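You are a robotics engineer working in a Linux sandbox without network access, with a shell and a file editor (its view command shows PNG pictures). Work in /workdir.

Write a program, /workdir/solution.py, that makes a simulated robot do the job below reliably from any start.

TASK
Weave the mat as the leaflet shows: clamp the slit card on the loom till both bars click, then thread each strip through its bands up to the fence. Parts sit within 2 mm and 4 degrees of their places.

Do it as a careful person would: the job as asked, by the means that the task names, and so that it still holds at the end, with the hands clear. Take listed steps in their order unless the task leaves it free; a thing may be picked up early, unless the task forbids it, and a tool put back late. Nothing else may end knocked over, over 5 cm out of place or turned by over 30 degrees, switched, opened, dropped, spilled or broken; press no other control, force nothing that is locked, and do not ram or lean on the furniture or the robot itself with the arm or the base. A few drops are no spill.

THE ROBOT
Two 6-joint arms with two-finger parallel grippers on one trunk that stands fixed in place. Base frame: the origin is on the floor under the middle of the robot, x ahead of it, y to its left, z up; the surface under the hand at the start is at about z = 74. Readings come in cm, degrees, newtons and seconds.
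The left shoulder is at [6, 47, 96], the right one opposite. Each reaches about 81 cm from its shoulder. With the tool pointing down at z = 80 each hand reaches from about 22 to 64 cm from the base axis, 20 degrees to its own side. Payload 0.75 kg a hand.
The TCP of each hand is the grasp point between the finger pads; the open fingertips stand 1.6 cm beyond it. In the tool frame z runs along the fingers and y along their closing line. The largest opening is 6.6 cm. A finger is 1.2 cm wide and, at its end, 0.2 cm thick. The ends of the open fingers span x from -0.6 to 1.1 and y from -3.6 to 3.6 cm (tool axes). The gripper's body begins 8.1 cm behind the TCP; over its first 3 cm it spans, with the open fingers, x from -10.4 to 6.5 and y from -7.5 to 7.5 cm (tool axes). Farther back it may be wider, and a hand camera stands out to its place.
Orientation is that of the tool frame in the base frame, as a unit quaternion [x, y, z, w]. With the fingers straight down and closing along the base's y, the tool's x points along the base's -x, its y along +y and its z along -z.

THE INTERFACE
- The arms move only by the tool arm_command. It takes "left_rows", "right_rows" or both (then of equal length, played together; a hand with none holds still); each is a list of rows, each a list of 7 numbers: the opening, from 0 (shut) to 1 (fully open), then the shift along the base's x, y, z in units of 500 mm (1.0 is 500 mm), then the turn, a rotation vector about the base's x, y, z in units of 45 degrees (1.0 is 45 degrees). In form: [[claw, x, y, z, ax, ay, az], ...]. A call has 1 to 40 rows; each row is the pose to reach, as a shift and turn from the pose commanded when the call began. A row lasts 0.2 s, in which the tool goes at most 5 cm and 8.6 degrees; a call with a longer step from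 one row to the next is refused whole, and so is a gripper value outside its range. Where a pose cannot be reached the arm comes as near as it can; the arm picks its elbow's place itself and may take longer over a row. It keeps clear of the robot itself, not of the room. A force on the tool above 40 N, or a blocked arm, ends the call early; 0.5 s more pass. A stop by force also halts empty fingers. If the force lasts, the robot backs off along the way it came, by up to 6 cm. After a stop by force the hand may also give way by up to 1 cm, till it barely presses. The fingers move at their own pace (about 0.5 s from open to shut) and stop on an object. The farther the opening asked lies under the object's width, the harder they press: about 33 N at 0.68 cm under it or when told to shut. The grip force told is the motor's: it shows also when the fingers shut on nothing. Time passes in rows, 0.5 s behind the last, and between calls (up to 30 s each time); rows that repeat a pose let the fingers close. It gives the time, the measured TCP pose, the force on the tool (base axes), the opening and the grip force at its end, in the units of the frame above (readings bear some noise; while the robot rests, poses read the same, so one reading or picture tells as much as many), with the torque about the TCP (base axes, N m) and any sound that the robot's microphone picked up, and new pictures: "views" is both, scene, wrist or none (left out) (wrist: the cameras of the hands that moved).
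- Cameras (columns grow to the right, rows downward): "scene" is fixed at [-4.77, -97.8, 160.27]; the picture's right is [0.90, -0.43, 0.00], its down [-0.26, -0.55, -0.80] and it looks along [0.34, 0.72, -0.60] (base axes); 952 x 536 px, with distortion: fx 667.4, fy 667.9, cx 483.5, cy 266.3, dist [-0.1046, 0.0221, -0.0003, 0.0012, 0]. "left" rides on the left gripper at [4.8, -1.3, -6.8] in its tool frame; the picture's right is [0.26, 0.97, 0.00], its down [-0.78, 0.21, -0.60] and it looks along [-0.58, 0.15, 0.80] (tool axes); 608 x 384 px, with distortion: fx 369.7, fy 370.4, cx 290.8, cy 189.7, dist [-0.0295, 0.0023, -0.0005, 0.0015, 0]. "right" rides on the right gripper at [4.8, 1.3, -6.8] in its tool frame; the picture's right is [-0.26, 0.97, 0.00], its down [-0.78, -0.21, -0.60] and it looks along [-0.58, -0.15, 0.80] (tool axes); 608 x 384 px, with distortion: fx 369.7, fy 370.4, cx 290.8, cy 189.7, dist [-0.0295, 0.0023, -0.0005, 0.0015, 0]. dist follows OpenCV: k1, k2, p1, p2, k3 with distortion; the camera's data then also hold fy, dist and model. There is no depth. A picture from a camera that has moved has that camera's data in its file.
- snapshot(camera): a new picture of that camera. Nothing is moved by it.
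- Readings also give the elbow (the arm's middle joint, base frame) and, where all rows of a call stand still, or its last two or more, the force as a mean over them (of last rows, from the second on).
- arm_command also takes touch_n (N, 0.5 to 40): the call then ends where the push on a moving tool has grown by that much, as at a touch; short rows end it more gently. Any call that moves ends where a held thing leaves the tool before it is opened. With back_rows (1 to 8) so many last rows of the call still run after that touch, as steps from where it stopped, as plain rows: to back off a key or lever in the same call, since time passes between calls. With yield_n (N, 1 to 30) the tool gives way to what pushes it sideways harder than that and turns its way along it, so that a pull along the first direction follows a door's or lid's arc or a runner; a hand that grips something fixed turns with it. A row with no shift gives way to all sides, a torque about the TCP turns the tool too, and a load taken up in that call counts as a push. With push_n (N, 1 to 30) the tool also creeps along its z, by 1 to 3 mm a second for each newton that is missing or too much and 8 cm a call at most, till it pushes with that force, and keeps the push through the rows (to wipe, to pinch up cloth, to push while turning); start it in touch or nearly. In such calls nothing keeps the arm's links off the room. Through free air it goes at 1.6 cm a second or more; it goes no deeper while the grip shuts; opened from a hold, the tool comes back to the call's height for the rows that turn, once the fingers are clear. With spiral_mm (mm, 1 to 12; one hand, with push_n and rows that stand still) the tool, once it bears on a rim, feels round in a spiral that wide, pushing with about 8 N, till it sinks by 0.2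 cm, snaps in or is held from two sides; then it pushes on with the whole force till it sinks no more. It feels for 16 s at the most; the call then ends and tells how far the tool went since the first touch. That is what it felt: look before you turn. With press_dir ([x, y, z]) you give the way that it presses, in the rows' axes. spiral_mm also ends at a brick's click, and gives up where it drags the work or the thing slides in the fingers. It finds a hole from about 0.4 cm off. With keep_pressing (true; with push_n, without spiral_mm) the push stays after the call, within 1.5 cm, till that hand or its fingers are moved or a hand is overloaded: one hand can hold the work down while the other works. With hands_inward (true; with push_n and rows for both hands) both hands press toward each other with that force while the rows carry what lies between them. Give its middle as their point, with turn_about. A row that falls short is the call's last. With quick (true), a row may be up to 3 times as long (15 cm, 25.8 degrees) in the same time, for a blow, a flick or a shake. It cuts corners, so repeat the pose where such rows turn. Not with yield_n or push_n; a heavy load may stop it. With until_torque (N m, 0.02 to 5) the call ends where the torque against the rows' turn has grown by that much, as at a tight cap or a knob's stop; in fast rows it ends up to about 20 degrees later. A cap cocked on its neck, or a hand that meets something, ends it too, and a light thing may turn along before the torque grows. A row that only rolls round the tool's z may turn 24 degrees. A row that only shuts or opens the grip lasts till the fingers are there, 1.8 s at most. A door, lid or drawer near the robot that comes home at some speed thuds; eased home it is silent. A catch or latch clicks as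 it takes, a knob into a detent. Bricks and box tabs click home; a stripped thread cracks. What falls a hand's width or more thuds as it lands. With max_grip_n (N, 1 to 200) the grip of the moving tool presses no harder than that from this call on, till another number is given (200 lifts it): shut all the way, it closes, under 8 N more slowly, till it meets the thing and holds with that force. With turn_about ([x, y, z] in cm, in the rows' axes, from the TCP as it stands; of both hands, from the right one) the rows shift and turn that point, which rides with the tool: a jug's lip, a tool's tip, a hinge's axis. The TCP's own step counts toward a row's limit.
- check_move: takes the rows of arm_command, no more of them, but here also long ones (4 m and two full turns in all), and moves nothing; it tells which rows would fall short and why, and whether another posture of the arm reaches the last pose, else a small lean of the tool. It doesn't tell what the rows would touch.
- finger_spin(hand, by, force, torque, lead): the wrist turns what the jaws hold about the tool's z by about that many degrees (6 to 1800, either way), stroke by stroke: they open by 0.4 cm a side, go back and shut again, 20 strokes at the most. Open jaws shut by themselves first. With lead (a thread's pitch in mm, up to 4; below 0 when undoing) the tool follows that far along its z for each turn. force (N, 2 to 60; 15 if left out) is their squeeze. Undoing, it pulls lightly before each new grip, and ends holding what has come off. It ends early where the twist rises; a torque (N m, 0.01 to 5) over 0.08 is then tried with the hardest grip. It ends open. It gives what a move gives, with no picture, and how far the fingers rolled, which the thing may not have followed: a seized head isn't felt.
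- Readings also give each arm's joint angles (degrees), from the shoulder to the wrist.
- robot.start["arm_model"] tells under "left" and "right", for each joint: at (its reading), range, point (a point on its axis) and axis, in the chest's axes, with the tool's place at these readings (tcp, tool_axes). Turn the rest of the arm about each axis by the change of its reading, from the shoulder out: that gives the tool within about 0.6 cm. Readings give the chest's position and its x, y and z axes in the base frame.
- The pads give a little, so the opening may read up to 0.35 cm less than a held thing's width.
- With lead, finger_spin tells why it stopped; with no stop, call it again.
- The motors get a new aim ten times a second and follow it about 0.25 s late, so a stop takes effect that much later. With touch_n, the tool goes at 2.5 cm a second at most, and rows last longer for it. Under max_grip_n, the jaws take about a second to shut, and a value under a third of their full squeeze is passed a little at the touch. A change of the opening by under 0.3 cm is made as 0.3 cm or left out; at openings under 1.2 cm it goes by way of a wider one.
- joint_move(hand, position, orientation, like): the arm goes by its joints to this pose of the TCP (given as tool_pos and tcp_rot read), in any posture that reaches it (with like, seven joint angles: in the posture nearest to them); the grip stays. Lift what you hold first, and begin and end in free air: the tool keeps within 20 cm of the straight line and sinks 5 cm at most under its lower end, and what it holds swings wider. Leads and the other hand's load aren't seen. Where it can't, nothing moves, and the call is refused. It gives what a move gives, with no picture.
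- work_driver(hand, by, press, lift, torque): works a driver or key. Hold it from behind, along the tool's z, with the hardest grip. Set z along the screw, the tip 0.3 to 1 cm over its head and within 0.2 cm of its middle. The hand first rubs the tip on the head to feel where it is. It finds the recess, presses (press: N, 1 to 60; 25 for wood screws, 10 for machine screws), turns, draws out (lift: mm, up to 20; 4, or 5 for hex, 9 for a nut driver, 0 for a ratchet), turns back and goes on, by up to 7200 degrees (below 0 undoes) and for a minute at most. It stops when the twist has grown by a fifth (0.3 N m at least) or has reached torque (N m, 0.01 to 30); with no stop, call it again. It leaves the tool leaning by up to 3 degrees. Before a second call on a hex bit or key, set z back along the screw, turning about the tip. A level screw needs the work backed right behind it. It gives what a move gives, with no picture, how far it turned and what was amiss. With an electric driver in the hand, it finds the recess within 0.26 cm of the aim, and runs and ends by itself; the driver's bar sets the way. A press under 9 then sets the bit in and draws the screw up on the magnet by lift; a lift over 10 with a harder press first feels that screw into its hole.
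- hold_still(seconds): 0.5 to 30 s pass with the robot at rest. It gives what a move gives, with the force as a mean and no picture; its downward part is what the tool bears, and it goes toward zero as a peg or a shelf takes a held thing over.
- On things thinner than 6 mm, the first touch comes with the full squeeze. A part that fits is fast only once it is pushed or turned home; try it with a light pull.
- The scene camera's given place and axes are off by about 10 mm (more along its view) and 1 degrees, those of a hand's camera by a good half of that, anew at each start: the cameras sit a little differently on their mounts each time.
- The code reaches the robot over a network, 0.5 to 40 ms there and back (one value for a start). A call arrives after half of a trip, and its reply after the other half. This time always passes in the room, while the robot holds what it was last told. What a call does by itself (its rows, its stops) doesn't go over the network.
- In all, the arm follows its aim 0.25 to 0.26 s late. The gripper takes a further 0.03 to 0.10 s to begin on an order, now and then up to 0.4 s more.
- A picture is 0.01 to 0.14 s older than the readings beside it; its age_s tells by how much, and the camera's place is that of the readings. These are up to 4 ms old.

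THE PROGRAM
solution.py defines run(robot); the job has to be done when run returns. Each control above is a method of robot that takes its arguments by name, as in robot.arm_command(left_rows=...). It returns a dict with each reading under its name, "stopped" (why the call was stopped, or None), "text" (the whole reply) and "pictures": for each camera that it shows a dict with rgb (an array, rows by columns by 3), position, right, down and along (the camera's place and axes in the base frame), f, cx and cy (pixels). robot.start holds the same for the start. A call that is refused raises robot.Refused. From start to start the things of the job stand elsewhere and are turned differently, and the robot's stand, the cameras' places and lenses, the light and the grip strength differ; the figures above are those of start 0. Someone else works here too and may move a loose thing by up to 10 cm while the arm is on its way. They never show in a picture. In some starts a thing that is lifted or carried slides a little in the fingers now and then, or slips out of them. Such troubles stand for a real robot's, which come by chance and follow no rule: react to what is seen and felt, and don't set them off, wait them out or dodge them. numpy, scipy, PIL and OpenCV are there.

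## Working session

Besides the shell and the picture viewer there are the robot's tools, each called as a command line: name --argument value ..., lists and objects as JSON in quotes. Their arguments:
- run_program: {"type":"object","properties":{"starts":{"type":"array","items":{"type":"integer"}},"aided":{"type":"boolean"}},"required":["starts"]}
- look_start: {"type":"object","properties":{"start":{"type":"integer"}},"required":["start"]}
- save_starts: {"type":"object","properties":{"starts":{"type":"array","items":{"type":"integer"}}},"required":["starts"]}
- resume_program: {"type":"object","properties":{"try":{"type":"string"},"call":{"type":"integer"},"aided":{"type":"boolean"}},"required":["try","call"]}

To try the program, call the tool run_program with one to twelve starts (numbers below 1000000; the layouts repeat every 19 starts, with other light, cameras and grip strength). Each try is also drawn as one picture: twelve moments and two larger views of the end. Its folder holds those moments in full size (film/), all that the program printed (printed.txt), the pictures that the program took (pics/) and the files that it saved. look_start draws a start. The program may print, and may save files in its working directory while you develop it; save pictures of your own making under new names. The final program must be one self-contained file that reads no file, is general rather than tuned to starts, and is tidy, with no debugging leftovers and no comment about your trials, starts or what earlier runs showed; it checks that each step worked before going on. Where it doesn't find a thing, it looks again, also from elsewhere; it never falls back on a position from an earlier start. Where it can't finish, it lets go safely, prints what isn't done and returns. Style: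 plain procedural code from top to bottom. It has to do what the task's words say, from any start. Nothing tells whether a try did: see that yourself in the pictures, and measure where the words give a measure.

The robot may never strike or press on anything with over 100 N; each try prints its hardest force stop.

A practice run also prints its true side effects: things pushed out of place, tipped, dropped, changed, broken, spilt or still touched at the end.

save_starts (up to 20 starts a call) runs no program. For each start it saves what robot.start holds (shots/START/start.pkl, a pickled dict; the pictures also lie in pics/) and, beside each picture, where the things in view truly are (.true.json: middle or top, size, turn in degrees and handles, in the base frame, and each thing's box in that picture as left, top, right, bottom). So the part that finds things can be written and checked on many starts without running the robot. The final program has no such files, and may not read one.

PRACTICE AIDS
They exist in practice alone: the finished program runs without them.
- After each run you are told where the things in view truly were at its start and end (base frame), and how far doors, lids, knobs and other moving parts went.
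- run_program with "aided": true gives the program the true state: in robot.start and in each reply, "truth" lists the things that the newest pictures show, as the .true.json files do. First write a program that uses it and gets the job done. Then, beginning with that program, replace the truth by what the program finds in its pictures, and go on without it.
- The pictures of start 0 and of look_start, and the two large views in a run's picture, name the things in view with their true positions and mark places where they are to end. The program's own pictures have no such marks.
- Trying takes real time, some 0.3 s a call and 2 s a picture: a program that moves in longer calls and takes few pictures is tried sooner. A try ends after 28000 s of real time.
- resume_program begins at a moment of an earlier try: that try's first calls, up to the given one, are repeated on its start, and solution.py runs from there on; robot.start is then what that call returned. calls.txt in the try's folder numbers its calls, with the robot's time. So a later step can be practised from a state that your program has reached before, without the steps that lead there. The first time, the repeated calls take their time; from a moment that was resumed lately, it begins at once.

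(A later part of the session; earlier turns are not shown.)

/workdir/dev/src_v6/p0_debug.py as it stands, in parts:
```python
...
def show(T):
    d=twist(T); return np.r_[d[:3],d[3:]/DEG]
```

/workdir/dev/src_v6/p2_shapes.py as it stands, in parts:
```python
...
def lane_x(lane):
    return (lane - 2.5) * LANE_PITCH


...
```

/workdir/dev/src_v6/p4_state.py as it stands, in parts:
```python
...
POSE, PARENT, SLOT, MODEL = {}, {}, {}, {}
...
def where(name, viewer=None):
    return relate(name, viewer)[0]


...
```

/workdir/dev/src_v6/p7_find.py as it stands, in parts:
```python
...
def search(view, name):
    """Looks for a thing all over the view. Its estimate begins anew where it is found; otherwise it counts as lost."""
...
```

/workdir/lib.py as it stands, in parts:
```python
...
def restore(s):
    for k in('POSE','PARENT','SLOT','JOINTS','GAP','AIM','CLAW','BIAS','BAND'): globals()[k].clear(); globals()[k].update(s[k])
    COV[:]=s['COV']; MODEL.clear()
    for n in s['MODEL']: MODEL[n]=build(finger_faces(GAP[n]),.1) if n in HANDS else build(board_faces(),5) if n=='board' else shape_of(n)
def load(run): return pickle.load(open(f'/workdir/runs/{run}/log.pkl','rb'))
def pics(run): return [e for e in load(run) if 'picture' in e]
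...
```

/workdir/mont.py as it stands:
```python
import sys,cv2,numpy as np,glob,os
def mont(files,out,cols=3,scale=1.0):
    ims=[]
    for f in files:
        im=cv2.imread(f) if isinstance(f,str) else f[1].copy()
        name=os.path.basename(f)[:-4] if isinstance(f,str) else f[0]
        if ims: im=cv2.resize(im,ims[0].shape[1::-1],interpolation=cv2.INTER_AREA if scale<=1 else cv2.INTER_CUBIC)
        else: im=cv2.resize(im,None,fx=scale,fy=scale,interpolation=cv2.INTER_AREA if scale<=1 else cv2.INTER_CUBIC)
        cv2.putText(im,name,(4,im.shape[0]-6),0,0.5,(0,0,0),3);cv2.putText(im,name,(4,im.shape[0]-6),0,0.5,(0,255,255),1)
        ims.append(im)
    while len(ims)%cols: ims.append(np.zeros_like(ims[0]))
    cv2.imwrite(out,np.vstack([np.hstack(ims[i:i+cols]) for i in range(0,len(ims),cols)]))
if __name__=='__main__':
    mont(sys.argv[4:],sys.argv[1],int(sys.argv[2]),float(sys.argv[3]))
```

```bash
cd /workdir; grep -n "19.8" src/p6_plan.py | cut -c1-80; sed -n 227,300p runs/012_start4/said.txt | cut -c1-130; sed -n 364,490p runs/012_start0/said.txt | grep -v look | cut -c1-130
```

```text
41:             (np.eye(4), (-20, -60, 0), (19.8, 60, 86.3)), *((SHOULDER[hand],
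 768.0 #353 pick blue 1 right 0.1 lean 0.0 [0.0, -8.12] roll 0.0
 774.7 #355 look right ('blue 1',) 
 779.1 #358 settle right 2 [-0.06, 0.02, -0.02]
 779.1 #359 look right ('blue 1',) 
 780.3 #360 settle right 1 [-0.1, -0.04, -0.14]
 781.4 #361 settle right 1 [0.07, -0.02, -0.04]
 784.6 #364 look right ('blue 1',) 
 784.6 #364 in hand [-0.0, -0.01, -0.05, -0.09, 1.23, -0.16] 0.04
 786.4 #366 look right ('blue 1',) 
 791.4 #368 look left ('loom', 'blue 1') MISSED {'blue 1'}
 795.1 #370 look left ('loom', 'blue 1') 
 796.5 #371 settle right 1 [-0.06, -0.01, -0.03, -0.04, -0.01, -0.0]
 798.6 #373 slide -7.11 [0.15, -7.31, -0.06, 0.08, -23.71, -0.04]
 799.7 #374 slide -6.17 [0.11, -6.41, -0.1, -0.03, -22.81, -0.09]
 800.8 #375 slide -5.23 [0.27, -6.17, -0.18, 0.08, -22.57, -0.07]
 802.1 #376 slide -4.29 [0.64, -6.14, -0.37, 0.22, -22.53, -0.08]
 803.5 #377 slide -6.89 [0.02, -6.7, -0.09, -0.05, -23.1, -0.11]
 804.6 #378 slide -7.7 [0.01, -7.51, -0.11, -0.05, -23.91, -0.11]
 805.7 #379 slide -8.5 [0.07, -8.39, -0.11, -0.02, -24.79, -0.12]
 806.8 #381 look right ('blue 1',) 
 809.1 #383 look left ('loom', 'blue 1') 
 811.4 #385 settle right 2 [0.07, -0.01, 0.04, 0.04, -0.01, 0.04]
 813.4 #387 slide -7.12 [-0.01, -7.28, -0.02, 0.01, -23.68, -0.06]
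 814.5 #388 slide -6.18 [0.06, -6.45, 0.03, 0.03, -22.85, -0.03]
 815.7 #389 slide -5.23 [0.28, -6.21, -0.14, 0.15, -22.61, -0.06]
 817.0 #390 slide -6.94 [-0.03, -6.9, 0.02, -0.06, -23.3, -0.02]
 818.1 #391 slide -7.72 [0.0, -7.75, 0.0, -0.0, -24.15, -0.04]
 819.2 #392 slide -8.5 [-0.01, -8.5, 0.01, 0.01, -24.9, -0.01]
 820.1 #394 look right ('blue 1',) 
 823.0 #396 look left ('loom', 'blue 1') 
 824.3 #397 settle right 1 [-0.08, -0.08, -0.05, -0.09, -0.08, -0.02]
 826.4 #399 slide -7.15 [0.17, -7.39, -0.21, 0.08, -23.79, -0.22]
 827.5 #400 slide -6.21 [0.3, -7.06, -0.29, 0.11, -23.45, -0.2]
 828.8 #401 slide -5.26 [0.69, -7.05, -0.53, 0.29, -23.45, -0.29]
 830.1 #402 slide -7.75 [0.08, -7.57, -0.09, 0.1, -23.97, -0.18]
 831.2 #403 slide -8.5 [-0.02, -8.46, -0.11, 0.0, -24.86, -0.17]
 832.4 #405 look right ('blue 1',) 
 836.5 #407 look left ('loom', 'blue 1') 
 838.0 #408 settle right 1 [-0.02, -0.01, -0.0, -0.06, -0.01, 0.08]
 840.0 #410 slide -7.14 [0.05, -7.27, -0.02, 0.08, -23.67, -0.03]
 841.1 #411 slide -6.2 [0.08, -6.45, -0.06, 0.08, -22.85, -0.05]
 842.3 #412 slide -5.26 [0.34, -6.4, -0.23, 0.18, -22.8, -0.08]
 843.6 #413 slide -7.07 [-0.08, -6.84, 0.01, -0.07, -23.24, -0.06]
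 844.7 #414 slide -7.78 [0.07, -7.69, -0.08, 0.08, -24.09, -0.08]
 845.8 #415 slide -8.5 [0.01, -8.34, -0.07, 0.01, -24.74, -0.06]
 847.0 #416 TROUBLE the blue 1 does not go through its bands
 871.1 #428 look right ('loom',) 
 876.2 #430 found blue 1 [37.43, -27.75, 74.9, 0.03, -0.01, 0.73] 0.88 689.72
 876.2 #430 pick blue 1 right 0.37 lean 0.0 [0.0, -8.12] roll 0.0
 889.7 #433 look right ('blue 1',) 
 893.1 #435 settle right 1 [-0.13, 0.01, -0.09]
 893.1 #436 look right ('blue 1',) 
 895.0 #438 settle right 2 [-0.05, 0.05, -0.03]
 898.1 #441 settle right 3 [-0.03, 0.06, -0.04]
 901.4 #444 look right ('blue 1',) 
 901.4 #444 in hand [0.16, -0.01, -0.08, -0.09, 1.1, -0.14] 0.04
 903.4 #446 look right ('blue 1',) 
 908.1 #448 look left ('loom', 'blue 1') 
 909.7 #449 settle right 1 [0.09, 0.03, 0.01, 0.1, 0.03, -0.0]
 911.7 #451 slide -6.93 [-0.1, -7.01, -0.01, -0.07, -23.41, -0.09]
 912.8 #452 slide -5.94 [-0.01, -6.01, -0.03, 0.01, -22.41, -0.1]
 913.9 #453 slide -4.95 [-0.05, -5.0, 0.01, -0.02, -21.4, -0.06]
 915.1 #454 slide -3.96 [0.09, -4.15, -0.04, 0.07, -20.55, -0.09]
 916.2 #455 slide -2.96 [-0.02, -3.05, -0.04, -0.01, -19.45, -0.04]
 917.3 #456 slide -1.97 [-0.01, -2.04, -0.02, 0.02, -18.44, -0.03]
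 918.4 #457 slide -0.98 [0.03, -1.14, -0.03, 0.03, -17.54, -0.03]
 919.5 #458 slide 0.01 [0.0, -0.08, -0.04, -0.01, -16.48, -0.04]
 920.6 #459 slide 1.0 [0.1, 0.79, -0.05, 0.09, -15.61, -0.03]
 921.8 #460 slide 2.0 [-0.05, 1.91, -0.01, -0.04, -14.49, 0.0]
 922.9 #461 slide 2.99 [0.03, 2.9, -0.03, 0.02, -13.5, -0.02]
 924.0 #462 slide 3.98 [0.03, 3.89, -0.0, 0.0, -12.51, 0.0]
 925.1 #463 slide 4.97 [0.0, 4.97, 0.0, 0.01, -11.43, -0.0]
 926.2 #464 slide 5.97 [0.05, 5.91, -0.03, 0.01, -10.49, -0.02]
 927.4 #465 slide 6.96 [-0.03, 6.93, 0.0, -0.05, -9.47, 0.01]
1084.8 #528 pick yellow 2 right 0.54 lean 20.0 [0.0, -8.12] roll 0.0
1094.6 #532 settle right 1 [-0.08, -0.02, -0.04]
1096.9 #535 settle right 2 [-0.02, -0.11, -0.08]
1100.1 #538 settle right 3 [-0.03, -0.03, 0.02]
1103.4 #541 in hand [0.03, 0.01, -0.08, -0.12, -1.03, 0.12] 0.04
1115.2 #546 settle right 1 [-0.06, 0.03, -0.04, -0.07, 0.03, -0.05]
1117.2 #548 slide -7.05 [0.23, -7.21, -0.06, 0.14, -23.61, -0.05]
1118.3 #549 slide -6.05 [0.23, -6.25, -0.1, 0.07, -22.65, -0.09]
1119.5 #550 slide -5.05 [0.57, -6.15, -0.32, 0.3, -22.55, -0.14]
1120.8 #551 slide -6.9 [0.12, -6.74, 0.03, 0.03, -23.14, -0.02]
1121.9 #552 slide -7.7 [0.11, -7.68, 0.01, 0.03, -24.08, -0.03]
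1123.1 #553 slide -8.5 [0.02, -8.4, 0.01, -0.04, -24.8, -0.04]
1129.4 #559 settle right 2 [-0.02, 0.08, -0.02, -0.08, 0.08, -0.04]
1131.6 #561 slide -7.13 [0.15, -7.27, 0.04, 0.07, -23.67, 0.03]
1132.8 #562 slide -6.19 [0.08, -6.25, -0.01, 0.02, -22.65, -0.03]
1133.9 #563 slide -5.25 [0.43, -6.12, -0.22, 0.28, -22.52, -0.07]
1135.2 #564 slide -4.3 [0.8, -5.97, -0.36, 0.48, -22.37, -0.06]
1136.5 #565 slide -6.78 [0.1, -6.76, 0.1, 0.06, -23.16, 0.06]
1137.7 #566 slide -7.64 [0.07, -7.59, 0.1, 0.02, -23.98, 0.05]
1138.8 #567 slide -8.5 [0.06, -8.39, 0.06, 0.02, -24.79, -0.01]
1146.3 #572 settle right 1 [0.03, 0.11, -0.01, 0.07, 0.11, 0.06]
1148.4 #574 slide -7.14 [0.21, -7.35, -0.1, 0.19, -23.75, -0.13]
1149.5 #575 slide -6.2 [0.15, -6.45, -0.16, 0.13, -22.85, -0.15]
1150.7 #576 slide -5.26 [0.46, -6.31, -0.35, 0.29, -22.71, -0.18]
1152.0 #577 slide -7.01 [0.06, -6.86, -0.01, 0.06, -23.26, -0.07]
1153.1 #578 slide -7.75 [0.02, -7.66, -0.01, 0.01, -24.06, -0.07]
1154.2 #579 slide -8.5 [0.04, -8.4, -0.02, 0.05, -24.8, -0.08]
1164.7 #586 settle right 3 [0.03, 0.12, 0.02, -0.0, 0.12, 0.08]
1166.7 #588 slide -7.21 [0.22, -7.47, -0.11, 0.1, -23.87, -0.1]
1167.8 #589 slide -6.26 [0.14, -6.44, -0.07, 0.02, -22.84, -0.06]
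1169.0 #590 slide -5.31 [0.46, -6.3, -0.33, 0.22, -22.7, -0.14]
1170.3 #591 slide -7.0 [0.14, -6.88, 0.07, 0.11, -23.28, 0.06]
1171.4 #592 slide -7.75 [-0.06, -7.69, -0.04, 0.04, -24.09, 0.02]
1172.5 #593 slide -8.5 [0.1, -8.44, 0.06, 0.06, -24.84, 0.01]
1173.7 #594 TROUBLE the yellow 2 does not go through its bands
1203.3 #607 found yellow 2 [57.93, -17.72, 74.9, 0.01, -0.02, -2.65] 0.98 593.8
1203.3 #607 pick yellow 2 right 0.96 lean 15.0 [0.0, -8.12] roll 0.0
1213.4 #611 settle right 1 [-0.02, -0.15, 0.01]
1214.5 #613 settle right 1 [-0.09, -0.11, -0.1]
1217.7 #616 settle right 3 [-0.04, -0.06, 0.06]
1220.9 #619 in hand [0.04, 0.01, -0.1, -0.15, -0.3, 0.16] 0.04
1234.4 #625 settle right 2 [0.03, 0.1, -0.03, 0.06, 0.1, 0.05]
1236.4 #627 slide -7.19 [0.17, -7.35, -0.13, 0.09, -23.75, -0.12]
1237.5 #628 slide -6.23 [0.06, -6.47, -0.14, -0.02, -22.87, -0.14]
1238.7 #629 slide -5.28 [0.31, -5.99, -0.22, 0.18, -22.39, -0.15]
1240.0 #630 slide -4.32 [0.62, -5.81, -0.37, 0.38, -22.21, -0.15]
1241.3 #631 slide -6.67 [-0.06, -6.55, -0.02, -0.0, -22.95, -0.04]
1242.5 #632 slide -7.59 [-0.07, -7.44, -0.04, -0.03, -23.84, -0.06]
1243.6 #633 slide -8.5 [0.02, -8.42, 0.01, 0.08, -24.81, -0.03]
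1249.5 #639 settle right 2 [-0.04, -0.01, -0.05, -0.09, -0.01, -0.08]
1251.5 #641 slide -7.2 [0.08, -7.41, -0.06, 0.04, -23.81, -0.04]
1252.7 #642 slide -6.24 [0.06, -6.4, 0.03, 0.02, -22.8, 0.03]
1253.8 #643 slide -5.28 [0.36, -6.11, -0.19, 0.21, -22.51, -0.06]
1255.1 #644 slide -4.33 [0.71, -5.97, -0.31, 0.41, -22.36, -0.04]
1256.4 #645 slide -6.78 [0.03, -6.68, 0.06, 0.03, -23.08, 0.06]
1257.6 #646 slide -7.64 [0.01, -7.54, 0.09, 0.0, -23.94, 0.06]
1258.7 #647 slide -8.5 [0.0, -8.44, 0.05, 0.01, -24.84, 0.02]
1264.5 #653 settle right 2 [-0.03, 0.07, 0.01, -0.07, 0.07, 0.02]
1266.5 #655 slide -7.21 [0.26, -7.49, -0.16, 0.17, -23.89, -0.18]
1267.7 #656 slide -6.26 [0.18, -6.46, -0.06, 0.05, -22.86, -0.11]
1268.8 #657 slide -5.3 [0.43, -6.26, -0.29, 0.21, -22.66, -0.19]
1270.1 #658 slide -6.97 [0.01, -6.79, -0.03, 0.02, -23.19, -0.05]
1271.2 #659 slide -7.74 [-0.02, -7.59, -0.07, -0.01, -23.99, -0.12]
1272.4 #660 slide -8.5 [0.04, -8.36, -0.05, 0.04, -24.76, -0.08]
1277.4 #665 settle right 1 [-0.06, -0.07, -0.06, -0.11, -0.07, -0.07]
1279.4 #667 slide -7.15 [0.28, -7.35, -0.04, 0.14, -23.75, -0.09]
1280.6 #668 slide -6.2 [0.26, -6.49, -0.04, 0.09, -22.89, -0.08]
1281.7 #669 slide -5.24 [0.62, -6.45, -0.3, 0.34, -22.85, -0.15]
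1283.0 #670 slide -7.1 [0.04, -6.91, 0.02, -0.0, -23.31, -0.06]
1284.1 #671 slide -7.8 [0.06, -7.74, 0.0, 0.02, -24.14, -0.07]
1285.3 #672 slide -8.5 [0.03, -8.43, 0.04, -0.02, -24.83, -0.04]
1286.4 #673 TROUBLE the yellow 2 does not go through its bands
1316.9 #687 found yellow 2 [58.58, -17.02, 76.21, 0.06, -0.34, -2.93] 0.76 527.39
1316.9 #687 pick yellow 2 right 1.52 lean 25.0 [0.0, -8.12] roll 0.0
1330.8 #690 surprise yellow 2 71.62 [-0.49, -0.65, -0.82] [0.6, 0.34, -0.01] 0.68
1335.1 #693 settle right 2 [-0.13, -0.03, -0.1]
1336.1 #695 settle right 1 [-0.15, -0.0, -0.1]
1340.0 #699 settle right 4 [-0.04, 0.07, 0.01]
1343.3 #702 in hand [-0.03, 0.01, -0.08, -0.04, -0.18, -0.2] 0.04
1357.6 #709 settle right 2 [-0.05, -0.06, -0.06, -0.04, -0.06, -0.06]
1359.7 #711 slide -7.03 [0.1, -7.15, -0.14, 0.07, -23.55, -0.08]
1360.8 #712 slide -6.03 [0.07, -6.12, -0.16, 0.05, -22.52, -0.11]
1362.0 #713 slide -5.03 [0.11, -5.2, -0.16, 0.07, -21.6, -0.1]
1363.1 #714 slide -4.04 [0.04, -4.15, -0.18, -0.02, -20.55, -0.12]
1364.2 #715 slide -3.04 [0.03, -3.15, -0.17, -0.03, -19.55, -0.11]
1365.3 #716 slide -2.04 [0.02, -2.13, -0.2, -0.02, -18.53, -0.1]
1366.5 #717 slide -1.04 [0.05, -1.15, -0.18, -0.0, -17.55, -0.07]
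1367.6 #718 slide -0.04 [0.01, -0.11, -0.17, -0.05, -16.51, -0.08]
1368.7 #719 slide 0.96 [-0.01, 0.83, -0.19, -0.01, -15.57, -0.11]
1369.8 #720 slide 1.96 [-0.07, 1.87, -0.13, -0.05, -14.53, -0.03]
1371.0 #721 slide 2.95 [-0.08, 2.84, -0.13, -0.08, -13.56, -0.02]
1372.1 #722 slide 3.95 [-0.01, 3.9, -0.14, -0.01, -12.5, -0.03]
1373.2 #723 slide 4.95 [0.01, 4.82, -0.21, 0.01, -11.58, -0.09]
1374.3 #724 slide 5.95 [0.04, 5.9, -0.08, -0.01, -10.5, -0.06]
1379.2 #726 bands [1, 1, 1, 1, 1, 1, 1] [0.93, 0.93, 0.93, 0.93]
1379.2 #726 centre [-0.0, -2.19, -0.05, 0.02, 0.04, -0.07]
1384.6 #729 make way right
```

```bash
cd /workdir; cat src/x7.py | head -30; grep -n "pickle.load\|open(" src/x*.py | head; cat tr.py; cat ed.py; sed -n 540,550p runs/012_start0/calls.txt | cut -c1-150
```

```text
def refresh(name):
    kind=name.split()[0]; full={'card':'slit card','bar':'clamp bar'}.get(kind,kind+' card strip'); c=[]
    for cam in('scene',)+HANDS:
        r=ROBOT['robot'].snapshot(camera=cam); DEBUG['n']+=1; c+=[t for t in r['truth'] if t['name']==full]
    t=min(c,key=lambda t:np.linalg.norm(t['centre'][:2]-where(name)[:2,3]))
    T=frame(t['centre'][:2]+[t['foot_top_z'][0]])@turn('z',(t['yaw']+90)*DEG)
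    if kind=='bar' and T[0,0]<0: T=T@turn('z',np.pi)
    say('refresh',name,t); declare(name,T,[.3,.3,.1,.01,.01,.02])
def attempt(name,f,*a):
    for i in range(3):
        try: refresh(name); return f(name,*a)
        except Trouble as e:
            say('TROUBLE',e)
            for h in HANDS:
                for n in held_by(h): attach(n,None)
                set_fingers(h,6.6)
                if where(h)[2,3]<85: glide(h,shift(z=4)@where(h))
def run(robot):
    try:
        K=calib(robot)
        attempt('card',lambda n:do_card())
        bars=sorted(['bar 1','bar 2'],key=lambda n:where(n)[1,3])
        x=PEG_X*(1 if K[1]>0 else -1); attempt(bars[0],do_bar,'right',-x); attempt(bars[1],do_bar,'left',x)
        good=[n for n in things() if n.split()[0] in('red','blue','yellow') and where(n)[0,0]>.9 and where(n)[2,3]>74.7]
        attempt(good[0],probe)
    finally: finish_log()

def probe(name):
    hand='right'; L=lambda lane,y,z=0,t=0,x=0:where('loom')@shift(lane_x(lane)+x,y,PLATE_HEIGHT+z)@turn('x',(z-t)/16.4)@shift(0,-STRIP_HALF)
    watch(hand,pts_of(name),20)
src/x8.py:28:    pickle.dump(out, open('probe.pkl', 'wb'))
import sys
from lib import *
# tr.py RUN from to substring : truth of things
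L=load(sys.argv[1]); a,b=int(sys.argv[2]),int(sys.argv[3]); last=None
for e in L:
    if 'r' in e and a<=e['n']<=b and e['r'].get('truth'):
        t=e['r']['truth']; t=t['things'] if isinstance(t,dict) else t
        s=' | '.join(str({k:v for k,v in x.items() if k not in('box','size','size_cm','boxes')}) for x in t if sys.argv[4] in x['name'])
        if s!=last: print(e['n'],s[:400])
        last=s
def sub(f,a,b,n=1):
    f='/workdir/src/'+[x for x in __import__('os').listdir('/workdir/src') if x.startswith(f)][0]
    s=open(f).read(); assert s.count(a)>=1,(f,a); assert n==0 or s.count(a)==1,('many',f,a); open(f,'w').write(s.replace(a,b))
def between(f,a,b,new):
    f='/workdir/src/'+[x for x in __import__('os').listdir('/workdir/src') if x.startswith(f)][0]
    s=open(f).read(); assert s.count(a)==1,('many',a); i=s.index(a); j=s.index(b,i+1) if b else len(s); open(f,'w').write(s[:i]+new+s[j:])
540 1103.4 s snapshot
541 1105.0 s arm_command
542 1105.0 s snapshot
543 1113.2 s arm_command
544 1113.2 s snapshot
545 1115.2 s arm_command
546 1116.1 s arm_command
547 1117.2 s arm_command
548 1118.3 s arm_command
549 1119.5 s arm_command
550 1120.8 s arm_command
```

```bash
cd /workdir; export OPENBLAS_NUM_THREADS=1; cat > t16.py <<'E'
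from lib import *
for run,name,a,b in (('012_start0','yellow 2',540,730),('012_start4','blue 1',360,470),('012_start4','yellow 2',630,740)):
    P=pics(run)
    for i,e in enumerate(P):
        if a<=e['n']<=b and e['camera'].startswith('left'):
            restore(P[i+1]['state']); c=show(where('card','loom'))
            print(run,i,e['n'],'card',c,'strip in hand',show(POSE[name])[3:], [(f['name'],round(f['share'],2),int(f['length'])) for f in e['fits'] if f['name'] in (name,'loom','card')])
E
python3 t16.py; python3 tr.py 012_start0 540 560 "slit card" | cut -c1-200;  python3 tr.py 012_start0 544 552 "yellow card" | cut -c1-330
```

```text
012_start0 120 545 card [ 0.04  0.03  0.06  0.1  -0.01 -0.04] strip in hand [  -0.22 -159.77   -0.16] [('loom', np.float64(0.73), 1069), ('card', np.float64(0.98), 1096), ('yellow 2', np.float64(0.85), 457)]
012_start0 122 557 card [ 0.05  0.02  0.06  0.1  -0.02  0.01] strip in hand [  -0.23 -159.55   -0.16] [('loom', np.float64(0.92), 1086), ('card', np.float64(0.89), 1225), ('yellow 2', np.float64(0.93), 354)]
012_start0 124 571 card [ 0.02 -0.02  0.06  0.07 -0.   -0.03] strip in hand [  -0.23 -159.1    -0.14] [('loom', np.float64(0.77), 528), ('card', np.float64(0.92), 1552), ('yellow 2', np.float64(0.96), 272)]
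012_start0 126 583 card [ 0.03 -0.04  0.06  0.08  0.    0.18] strip in hand [ 0.02  0.29 -2.13] [('loom', np.float64(0.77), 428), ('card', np.float64(0.99), 1497), ('yellow 2', np.float64(0.96), 322)]
012_start0 127 605 card [ 0.04 -0.    0.06  0.05  0.03  0.22] strip in hand [ 0.02  0.27 -2.13] [('loom', np.float64(0.9), 455), ('card', np.float64(0.96), 2259)]
012_start0 133 623 card [ 0.04 -0.01  0.06  0.    0.06  0.23] strip in hand [  -0.27 -164.32   -0.26] [('loom', np.float64(0.88), 455), ('card', np.float64(1.0), 1376), ('yellow 2', np.float64(0.93), 312)]
012_start0 135 637 card [ 0.02 -0.03  0.06 -0.01  0.05  0.06] strip in hand [  -0.25 -164.     -0.32] [('loom', np.float64(0.74), 234), ('card', np.float64(1.0), 1501), ('yellow 2', np.float64(1.0), 293)]
012_start0 137 651 card [ 0.01 -0.05  0.05 -0.01  0.04 -0.03] strip in hand [  -0.21 -163.94   -0.39] [('loom', np.float64(0.66), 186), ('card', np.float64(0.99), 1129), ('yellow 2', np.float64(0.89), 273)]
012_start0 139 664 card [ 0.03 -0.04  0.05 -0.01  0.05  0.05] strip in hand [-0.05  0.03 -2.78] [('loom', np.float64(0.6), 248), ('loom', np.float64(0.62), 205), ('card', np.float64(0.99), 1592), ('yellow 2', np.float64(0.89), 288)]
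012_start0 140 685 card [ 0.   -0.    0.06 -0.05  0.06  0.34] strip in hand [-0.06 -0.03 -2.77] [('loom', np.float64(0.89), 882), ('card', np.float64(0.81), 2357)]
012_start0 146 707 card [ 0.02 -0.01  0.06 -0.01  0.07  0.35] strip in hand [175.54   0.31  39.06] [('loom', np.float64(0.85), 697), ('card', np.float64(0.88), 1400), ('yellow 2', np.float64(0.93), 301)]
012_start0 147 726 card [-0.    0.01  0.06 -0.02  0.08  0.22] strip in hand [0. 0. 0.] [('loom', np.float64(0.66), 783), ('card', np.float64(0.96), 2750), ('yellow 2', np.float64(0.89), 283)]
012_start4 86 368 card [0.06 0.02 0.06 0.09 0.18 0.04] strip in hand [   0.24 -178.68   -0.19] [('loom', np.float64(0.64), 783), ('card', np.float64(0.95), 657), ('blue 1', np.float64(0.57), 225), ('blue 1', np.float64(0.6), 284)]
012_start4 87 370 card [0.06 0.02 0.06 0.09 0.17 0.04] strip in hand [   0.37 -175.79    0.08] [('loom', np.float64(0.94), 970), ('card', np.float64(0.99), 986), ('blue 1', np.float64(1.0), 427)]
012_start4 89 383 card [-0.01 -0.05  0.06  0.1   0.14  0.15] strip in hand [   0.39 -175.61   -0.06] [('loom', np.float64(0.94), 875), ('card', np.float64(0.95), 1032), ('blue 1', np.float64(0.96), 345)]
012_start4 91 396 card [-0.06 -0.07  0.06  0.1   0.14  0.17] strip in hand [   0.43 -175.34   -0.16] [('loom', np.float64(0.94), 901), ('card', np.float64(0.95), 1172), ('blue 1', np.float64(1.0), 380)]
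012_start4 93 407 card [-0.04 -0.    0.06  0.11  0.18  0.1 ] strip in hand [ 0.01 -0.    0.21] [('loom', np.float64(0.92), 887), ('card', np.float64(0.94), 1245), ('blue 1', np.float64(0.86), 348)]
012_start4 100 448 card [-0.06 -0.09  0.07  0.18  0.18  0.04] strip in hand [   0.2  -177.69    0.1 ] [('loom', np.float64(0.81), 851), ('card', np.float64(0.96), 1212), ('blue 1', np.float64(0.9), 271)]
012_start4 101 468 card [ 0.   -0.02  0.07  0.18  0.17  0.  ] strip in hand [0. 0. 0.] [('loom', np.float64(0.76), 687), ('card', np.float64(0.99), 2243), ('blue 1', np.float64(0.91), 283)]
012_start4 135 634 card [ 0.07  0.02  0.06  0.1   0.05 -0.01] strip in hand [  -0.34 -168.98   -0.23] [('loom', np.float64(0.78), 962), ('card', np.float64(0.96), 1518), ('yellow 2', np.float64(1.0), 378)]
012_start4 137 647 card [0.06 0.02 0.06 0.1  0.06 0.06] strip in hand [  -0.35 -169.14   -0.19] [('loom', np.float64(0.83), 859), ('card', np.float64(0.96), 1038), ('yellow 2', np.float64(1.0), 415)]
012_start4 139 661 card [ 0.06 -0.04  0.05  0.11  0.06 -0.1 ] strip in hand [  -0.32 -168.98   -0.23] [('loom', np.float64(0.71), 333), ('card', np.float64(0.93), 1018), ('yellow 2', np.float64(0.98), 323)]
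012_start4 141 674 card [ 0.04 -0.01  0.05  0.11  0.13 -0.08] strip in hand [-0.1   0.18 -1.98] [('loom', np.float64(0.77), 468), ('card', np.float64(0.92), 1233), ('yellow 2', np.float64(0.9), 383)]
012_start4 150 724 card [ 0.05 -0.1   0.06  0.23  0.16 -0.08] strip in hand [  -0.02 -170.05    0.35] [('loom', np.float64(0.77), 365), ('card', np.float64(0.97), 1291), ('yellow 2', np.float64(1.0), 320)]
540 {'name': 'slit card', 'centre': [45.5, 3.7, 78.7], 'yaw': -90.0, 'tilt': 0, 'foot_top_z': [77.7, 79.7]}
549 {'name': 'slit card', 'centre': [45.6, 3.7, 78.7], 'yaw': -90.0, 'tilt': 0, 'foot_top_z': [77.7, 79.7]}
544 {'name': 'yellow card strip', 'centre': [51.4, -14.0, 80.1], 'yaw': -90.0, 'tilt': 1, 'foot_top_z': [79.0, 81.1]} | {'name': 'yellow card strip', 'centre': [44.4, 3.7, 78.8], 'yaw': -90.0, 'tilt': 0, 'foot_top_z': [77.8, 79.8]}
546 {'name': 'yellow card strip', 'centre': [51.5, -13.1, 79.0], 'yaw': -90.0, 'tilt': 1, 'foot_top_z': [77.9, 80.1]} | {'name': 'yellow card strip', 'centre': [44.4, 3.7, 78.8], 'yaw': -90.0, 'tilt': 0, 'foot_top_z': [77.8, 79.8]}
547 {'name': 'yellow card strip', 'centre': [51.7, -12.6, 78.8], 'yaw': -90.0, 'tilt': 1, 'foot_top_z': [77.6, 79.9]} | {'name': 'yellow card strip', 'centre': [44.4, 3.7, 78.8], 'yaw': -90.0, 'tilt': 0, 'foot_top_z': [77.8, 79.8]}
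548 {'name': 'yellow card strip', 'centre': [51.8, -11.7, 78.8], 'yaw': -90.0, 'tilt': 1, 'foot_top_z': [77.7, 79.9]} | {'name': 'yellow card strip', 'centre': [44.4, 3.7, 78.8], 'yaw': -90.0, 'tilt': 0, 'foot_top_z': [77.8, 79.8]}
549 {'name': 'yellow card strip', 'centre': [51.7, -10.8, 78.8], 'yaw': -91.0, 'tilt': 1, 'foot_top_z': [77.7, 79.9]} | {'name': 'yellow card strip', 'centre': [44.4, 3.7, 78.9], 'yaw': -90.0, 'tilt': 0, 'foot_top_z': [77.8, 79.9]}
550 {'name': 'yellow card strip', 'centre': [51.8, -10.7, 78.8], 'yaw': -90.0, 'tilt': 1, 'foot_top_z': [77.6, 79.9]} | {'name': 'yellow card strip', 'centre': [44.4, 3.7, 78.9], 'yaw': -90.0, 'tilt': 0, 'foot_top_z': [77.8, 79.9]}
551 {'name': 'yellow card strip', 'centre': [51.7, -11.3, 78.8], 'yaw': -91.0, 'tilt': 1, 'foot_top_z': [77.7, 79.9]} | {'name': 'yellow card strip', 'centre': [44.4, 3.7, 78.8], 'yaw': -90.0, 'tilt': 0, 'foot_top_z': [77.8, 79.8]}
552 {'name': 'yellow card strip', 'centre': [51.7, -12.2, 78.8], 'yaw': -90.0, 'tilt': 1, 'foot_top_z': [77.7, 79.9]} | {'name': 'yellow card strip', 'centre': [44.4, 3.7, 78.8], 'yaw': -90.0, 'tilt': 0, 'foot_top_z': [77.8, 79.8]}
```

```bash
cd /workdir; export OPENBLAS_NUM_THREADS=1; cat > t17.py <<'E'
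from lib import *
import re
# believed vs true sideways offset at the first steps of each slide
for run in sys.argv[1:]:
    L={e['n']:e for e in load(run) if 'r' in e}
    lane=None;out=[]
    for l in open(f'runs/{run}/said.txt'):
        m=re.search(r'JOB (\w+) \d strip in lane (\d)',l)
        if m: col,lane=m.group(1),int(m.group(2))-1
        m=re.search(r'#(\d+) slide (\S+) \[(.*)\]',l)
        if m:
            n=int(m.group(1));v=eval(m.group(3));t=L[n]['r']['truth'];t=t['things'] if isinstance(t,dict) else t
            loom=[x for x in t if 'loom' in x['name']];card=[x for x in t if 'slit' in x['name']]
            if not loom or not card: continue
            K=np.array(loom[0]['centre'][:2])+[0,.5]
            s=min([x for x in t if x['name'].startswith(col+' card')],key=lambda x:abs(x['centre'][0]-K[0]-lane_x(lane))+abs(x['centre'][2]-78.8),default=None)
            if s: out.append((lane,n,float(m.group(2)),v[1],(v[0]+v[3])/2,s['centre'][0]-K[0]-lane_x(lane),card[0]['centre'][0]-K[0],s['yaw']+90,s['centre'][1]-K[1]+8.2))
    out=np.array(out)
    for lane in range(6):
        o=out[(out[:,0]==lane)&(out[:,3]<-5.5+2*(1-lane%2))&(np.abs(out[:,2]-out[:,3])<.4)]
        if len(o): print(run,lane,'n',len(o),'believed',o[:2,4],'true-believed %.2f sd %.2f'%((o[:,5]-o[:,4]).mean(),(o[:,5]-o[:,4]).std()),'card %.2f'%o[:,6].mean(),'yaw %.1f'%o[:,7].mean(),'dy %.2f'%(o[:,8]-o[:,3]).mean())
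E
python3 t17.py 012_start0 012_start4 012_start8 012_start3 012_start15
```

```text
012_start0 0 n 5 believed [-0.07 -0.04] true-believed -0.26 sd 0.03 card 0.08 yaw 0.0 dy 0.06
012_start0 1 n 2 believed [0.12 0.  ] true-believed -0.11 sd 0.01 card 0.00 yaw 0.0 dy 0.11
012_start0 2 n 4 believed [0.09 0.01] true-believed -0.04 sd 0.04 card 0.00 yaw 0.0 dy 0.08
012_start0 3 n 2 believed [ 0.01 -0.08] true-believed -0.01 sd 0.01 card -0.10 yaw 0.0 dy 0.06
012_start0 4 n 4 believed [0.12 0.07] true-believed -0.06 sd 0.02 card 0.00 yaw 0.0 dy 0.04
012_start0 5 n 42 believed [0.18 0.15] true-believed 0.12 sd 0.06 card 0.02 yaw -0.2 dy 0.09
012_start4 0 n 4 believed [0.03 0.03] true-believed -0.13 sd 0.00 card 0.00 yaw 0.0 dy 0.13
012_start4 1 n 20 believed [0.11 0.04] true-believed -0.09 sd 0.04 card -0.06 yaw 0.1 dy 0.11
012_start4 2 n 4 believed [0.01 0.01] true-believed 0.08 sd 0.02 card 0.00 yaw 0.0 dy 0.13
012_start4 3 n 2 believed [ 0.04 -0.07] true-believed -0.14 sd 0.00 card 0.00 yaw 0.0 dy 0.12
012_start4 4 n 4 believed [0.01 0.05] true-believed -0.06 sd 0.03 card 0.00 yaw 0.0 dy 0.11
012_start4 5 n 22 believed [-0.04  0.07] true-believed 0.10 sd 0.03 card 0.08 yaw -0.4 dy 0.04
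012_start8 0 n 5 believed [0.09 0.04] true-believed 0.00 sd 0.03 card 0.00 yaw 0.0 dy 0.13
012_start8 1 n 2 believed [0.11 0.04] true-believed 0.02 sd 0.04 card 0.00 yaw 0.0 dy 0.09
012_start8 2 n 4 believed [0.05 0.09] true-believed 0.06 sd 0.03 card 0.10 yaw 0.0 dy 0.07
012_start8 3 n 2 believed [-0.04  0.05] true-believed -0.05 sd 0.00 card 0.00 yaw 0.0 dy 0.11
012_start8 4 n 27 believed [0.23 0.15] true-believed 0.19 sd 0.21 card 0.04 yaw -1.0 dy -0.03
012_start8 5 n 2 believed [ 0.07 -0.04] true-believed 0.04 sd 0.00 card 0.00 yaw 0.0 dy 0.04
012_start3 0 n 14 believed [0.03 0.02] true-believed -0.13 sd 0.04 card 0.00 yaw 0.0 dy 0.12
012_start3 1 n 2 believed [0.05 0.04] true-believed -0.05 sd 0.01 card 0.00 yaw 0.0 dy 0.14
012_start3 2 n 4 believed [0.1 0.1] true-believed 0.01 sd 0.01 card 0.00 yaw 0.0 dy 0.10
012_start3 3 n 2 believed [0.05 0.06] true-believed -0.05 sd 0.01 card 0.00 yaw 0.0 dy 0.15
012_start3 4 n 4 believed [ 0.04 -0.08] true-believed 0.01 sd 0.04 card 0.03 yaw -0.2 dy 0.15
012_start3 5 n 2 believed [0.08 0.05] true-believed -0.06 sd 0.02 card 0.10 yaw 0.0 dy 0.12
012_start15 0 n 4 believed [ 0.   -0.03] true-believed -0.08 sd 0.01 card 0.00 yaw 0.0 dy 0.12
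012_start15 1 n 2 believed [ 0.02 -0.06] true-believed -0.13 sd 0.01 card 0.05 yaw 0.0 dy 0.13
012_start15 2 n 4 believed [0.   0.08] true-believed 0.02 sd 0.01 card 0.00 yaw 0.0 dy 0.07
012_start15 3 n 2 believed [-0.04  0.01] true-believed -0.03 sd 0.02 card 0.00 yaw 0.0 dy 0.14
012_start15 4 n 4 believed [ 0.05 -0.01] true-believed 0.06 sd 0.04 card -0.10 yaw 0.0 dy 0.04
012_start15 5 n 8 believed [0.15 0.05] true-believed 0.08 sd 0.03 card 0.08 yaw 0.0 dy 0.07
```

```bash
cd /workdir; export OPENBLAS_NUM_THREADS=1; cat > t18.py <<'E'
from lib import *
import re
for run in sys.argv[1:]:
    L=[e for e in load(run) if 'r' in e]
    got={}
    for e in L[-40:]:
        t=e['r']['truth'];t=t['things'] if isinstance(t,dict) else t
        loom=[x for x in t if 'loom' in x['name']]
        if not loom: continue
        K=np.array(loom[0]['centre'][:2])+[0,.5]
        for x in t:
            if 'card strip' in x['name']:
                d=np.array(x['centre'][:2])-K; lane=round(d[0]/2.4+2.5); got[lane]=d-[lane_x(lane),0]
            if 'slit' in x['name']: got['card']=np.array(x['centre'][:2])-K
    bel={}
    for l in open(f'runs/{run}/said.txt'):
        m=re.search(r'JOB (\w+ \d) strip in lane (\d)',l)
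        if m: bel[m.group(1)]=[int(m.group(2))-1,None,0]
        m=re.search(r'HOME (\d) (\w+ \d) \[(.*)\]',l)
        if m: bel[m.group(2)][1]=eval(m.group(3))[:2]; bel[m.group(2)][2]+=int(m.group(1))>0
    print(run,'true',' '.join('%5.1f,%4.1f'%tuple(got.get(k,(9,9))) for k in (*range(6),'card')))
    print(run,'bel ',' '.join('%5.2f,%4.2f(%d)'%(*v[1],v[2]) for v in sorted(bel.values()) if v[1]))
E
python3 t18.py 012_start0 012_start4 012_start8 012_start3 012_start15 012_start10; python3 fits.py 012_start0 "[120,122,146,147]" 2 1.2
```

```text
012_start0 true   0.0, 0.0  -0.0, 0.0   0.1, 0.0   0.1, 0.1   0.0, 0.1   0.0, 0.1   0.0, 0.1
012_start0 bel   0.03,-0.11(1)  0.02,-0.11(1)  0.07,-0.07(1)  0.06,-0.04(1)  0.04,-0.03(1) -0.00,-0.03(1)
012_start4 true  -0.1, 0.0  -0.0, 0.0   0.1, 0.0   0.0, 0.0   0.0, 0.0   0.0, 0.0   0.0, 0.0
012_start4 bel  -0.10,-0.05(2)  0.04,-0.03(2)  0.09,-0.03(2)  0.02,-0.04(2) -0.00,-0.05(2)  0.06,-0.04(1)
012_start8 true   0.1, 0.0   0.1, 0.0  -0.1, 0.0   0.1, 0.0   0.1, 0.0   0.1, 0.0   0.0, 0.0
012_start8 bel   0.05,-0.08(1)  0.05,-0.04(1) -0.05,-0.03(1)  0.08,-0.01(1)  0.08,-0.05(1)  0.08,-0.01(1)
012_start3 true   0.0, 0.1  -0.0, 0.1  -0.0, 0.1   0.0, 0.1   0.0, 0.1   0.0, 0.1   0.0, 0.1
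012_start3 bel   0.02,-0.05(1)  0.04,-0.04(1)  0.03,-0.01(1) -0.01,-0.03(1)  0.00,-0.04(1) -0.02,-0.01(1)
012_start15 true   0.0, 0.1   0.1, 0.1  -0.0, 0.1   0.1, 0.1   0.0, 0.0   0.0, 0.1   0.1, 0.1
012_start15 bel   0.04,-0.04(1)  0.07,-0.05(1)  0.04,-0.03(1)  0.07,-0.04(1)  0.05,-0.05(1)  0.01,0.08(1)
012_start10 true   0.1, 0.1  -0.0, 0.1  -0.0, 0.1   0.1, 0.1   0.1, 0.1   0.0, 0.1   0.1, 0.1
012_start10 bel   0.08,-0.04(1)  0.01,-0.04(1)  0.03,-0.04(1)  0.06,-0.04(0)  0.10,-0.04(1)  0.01,-0.03(1)
```

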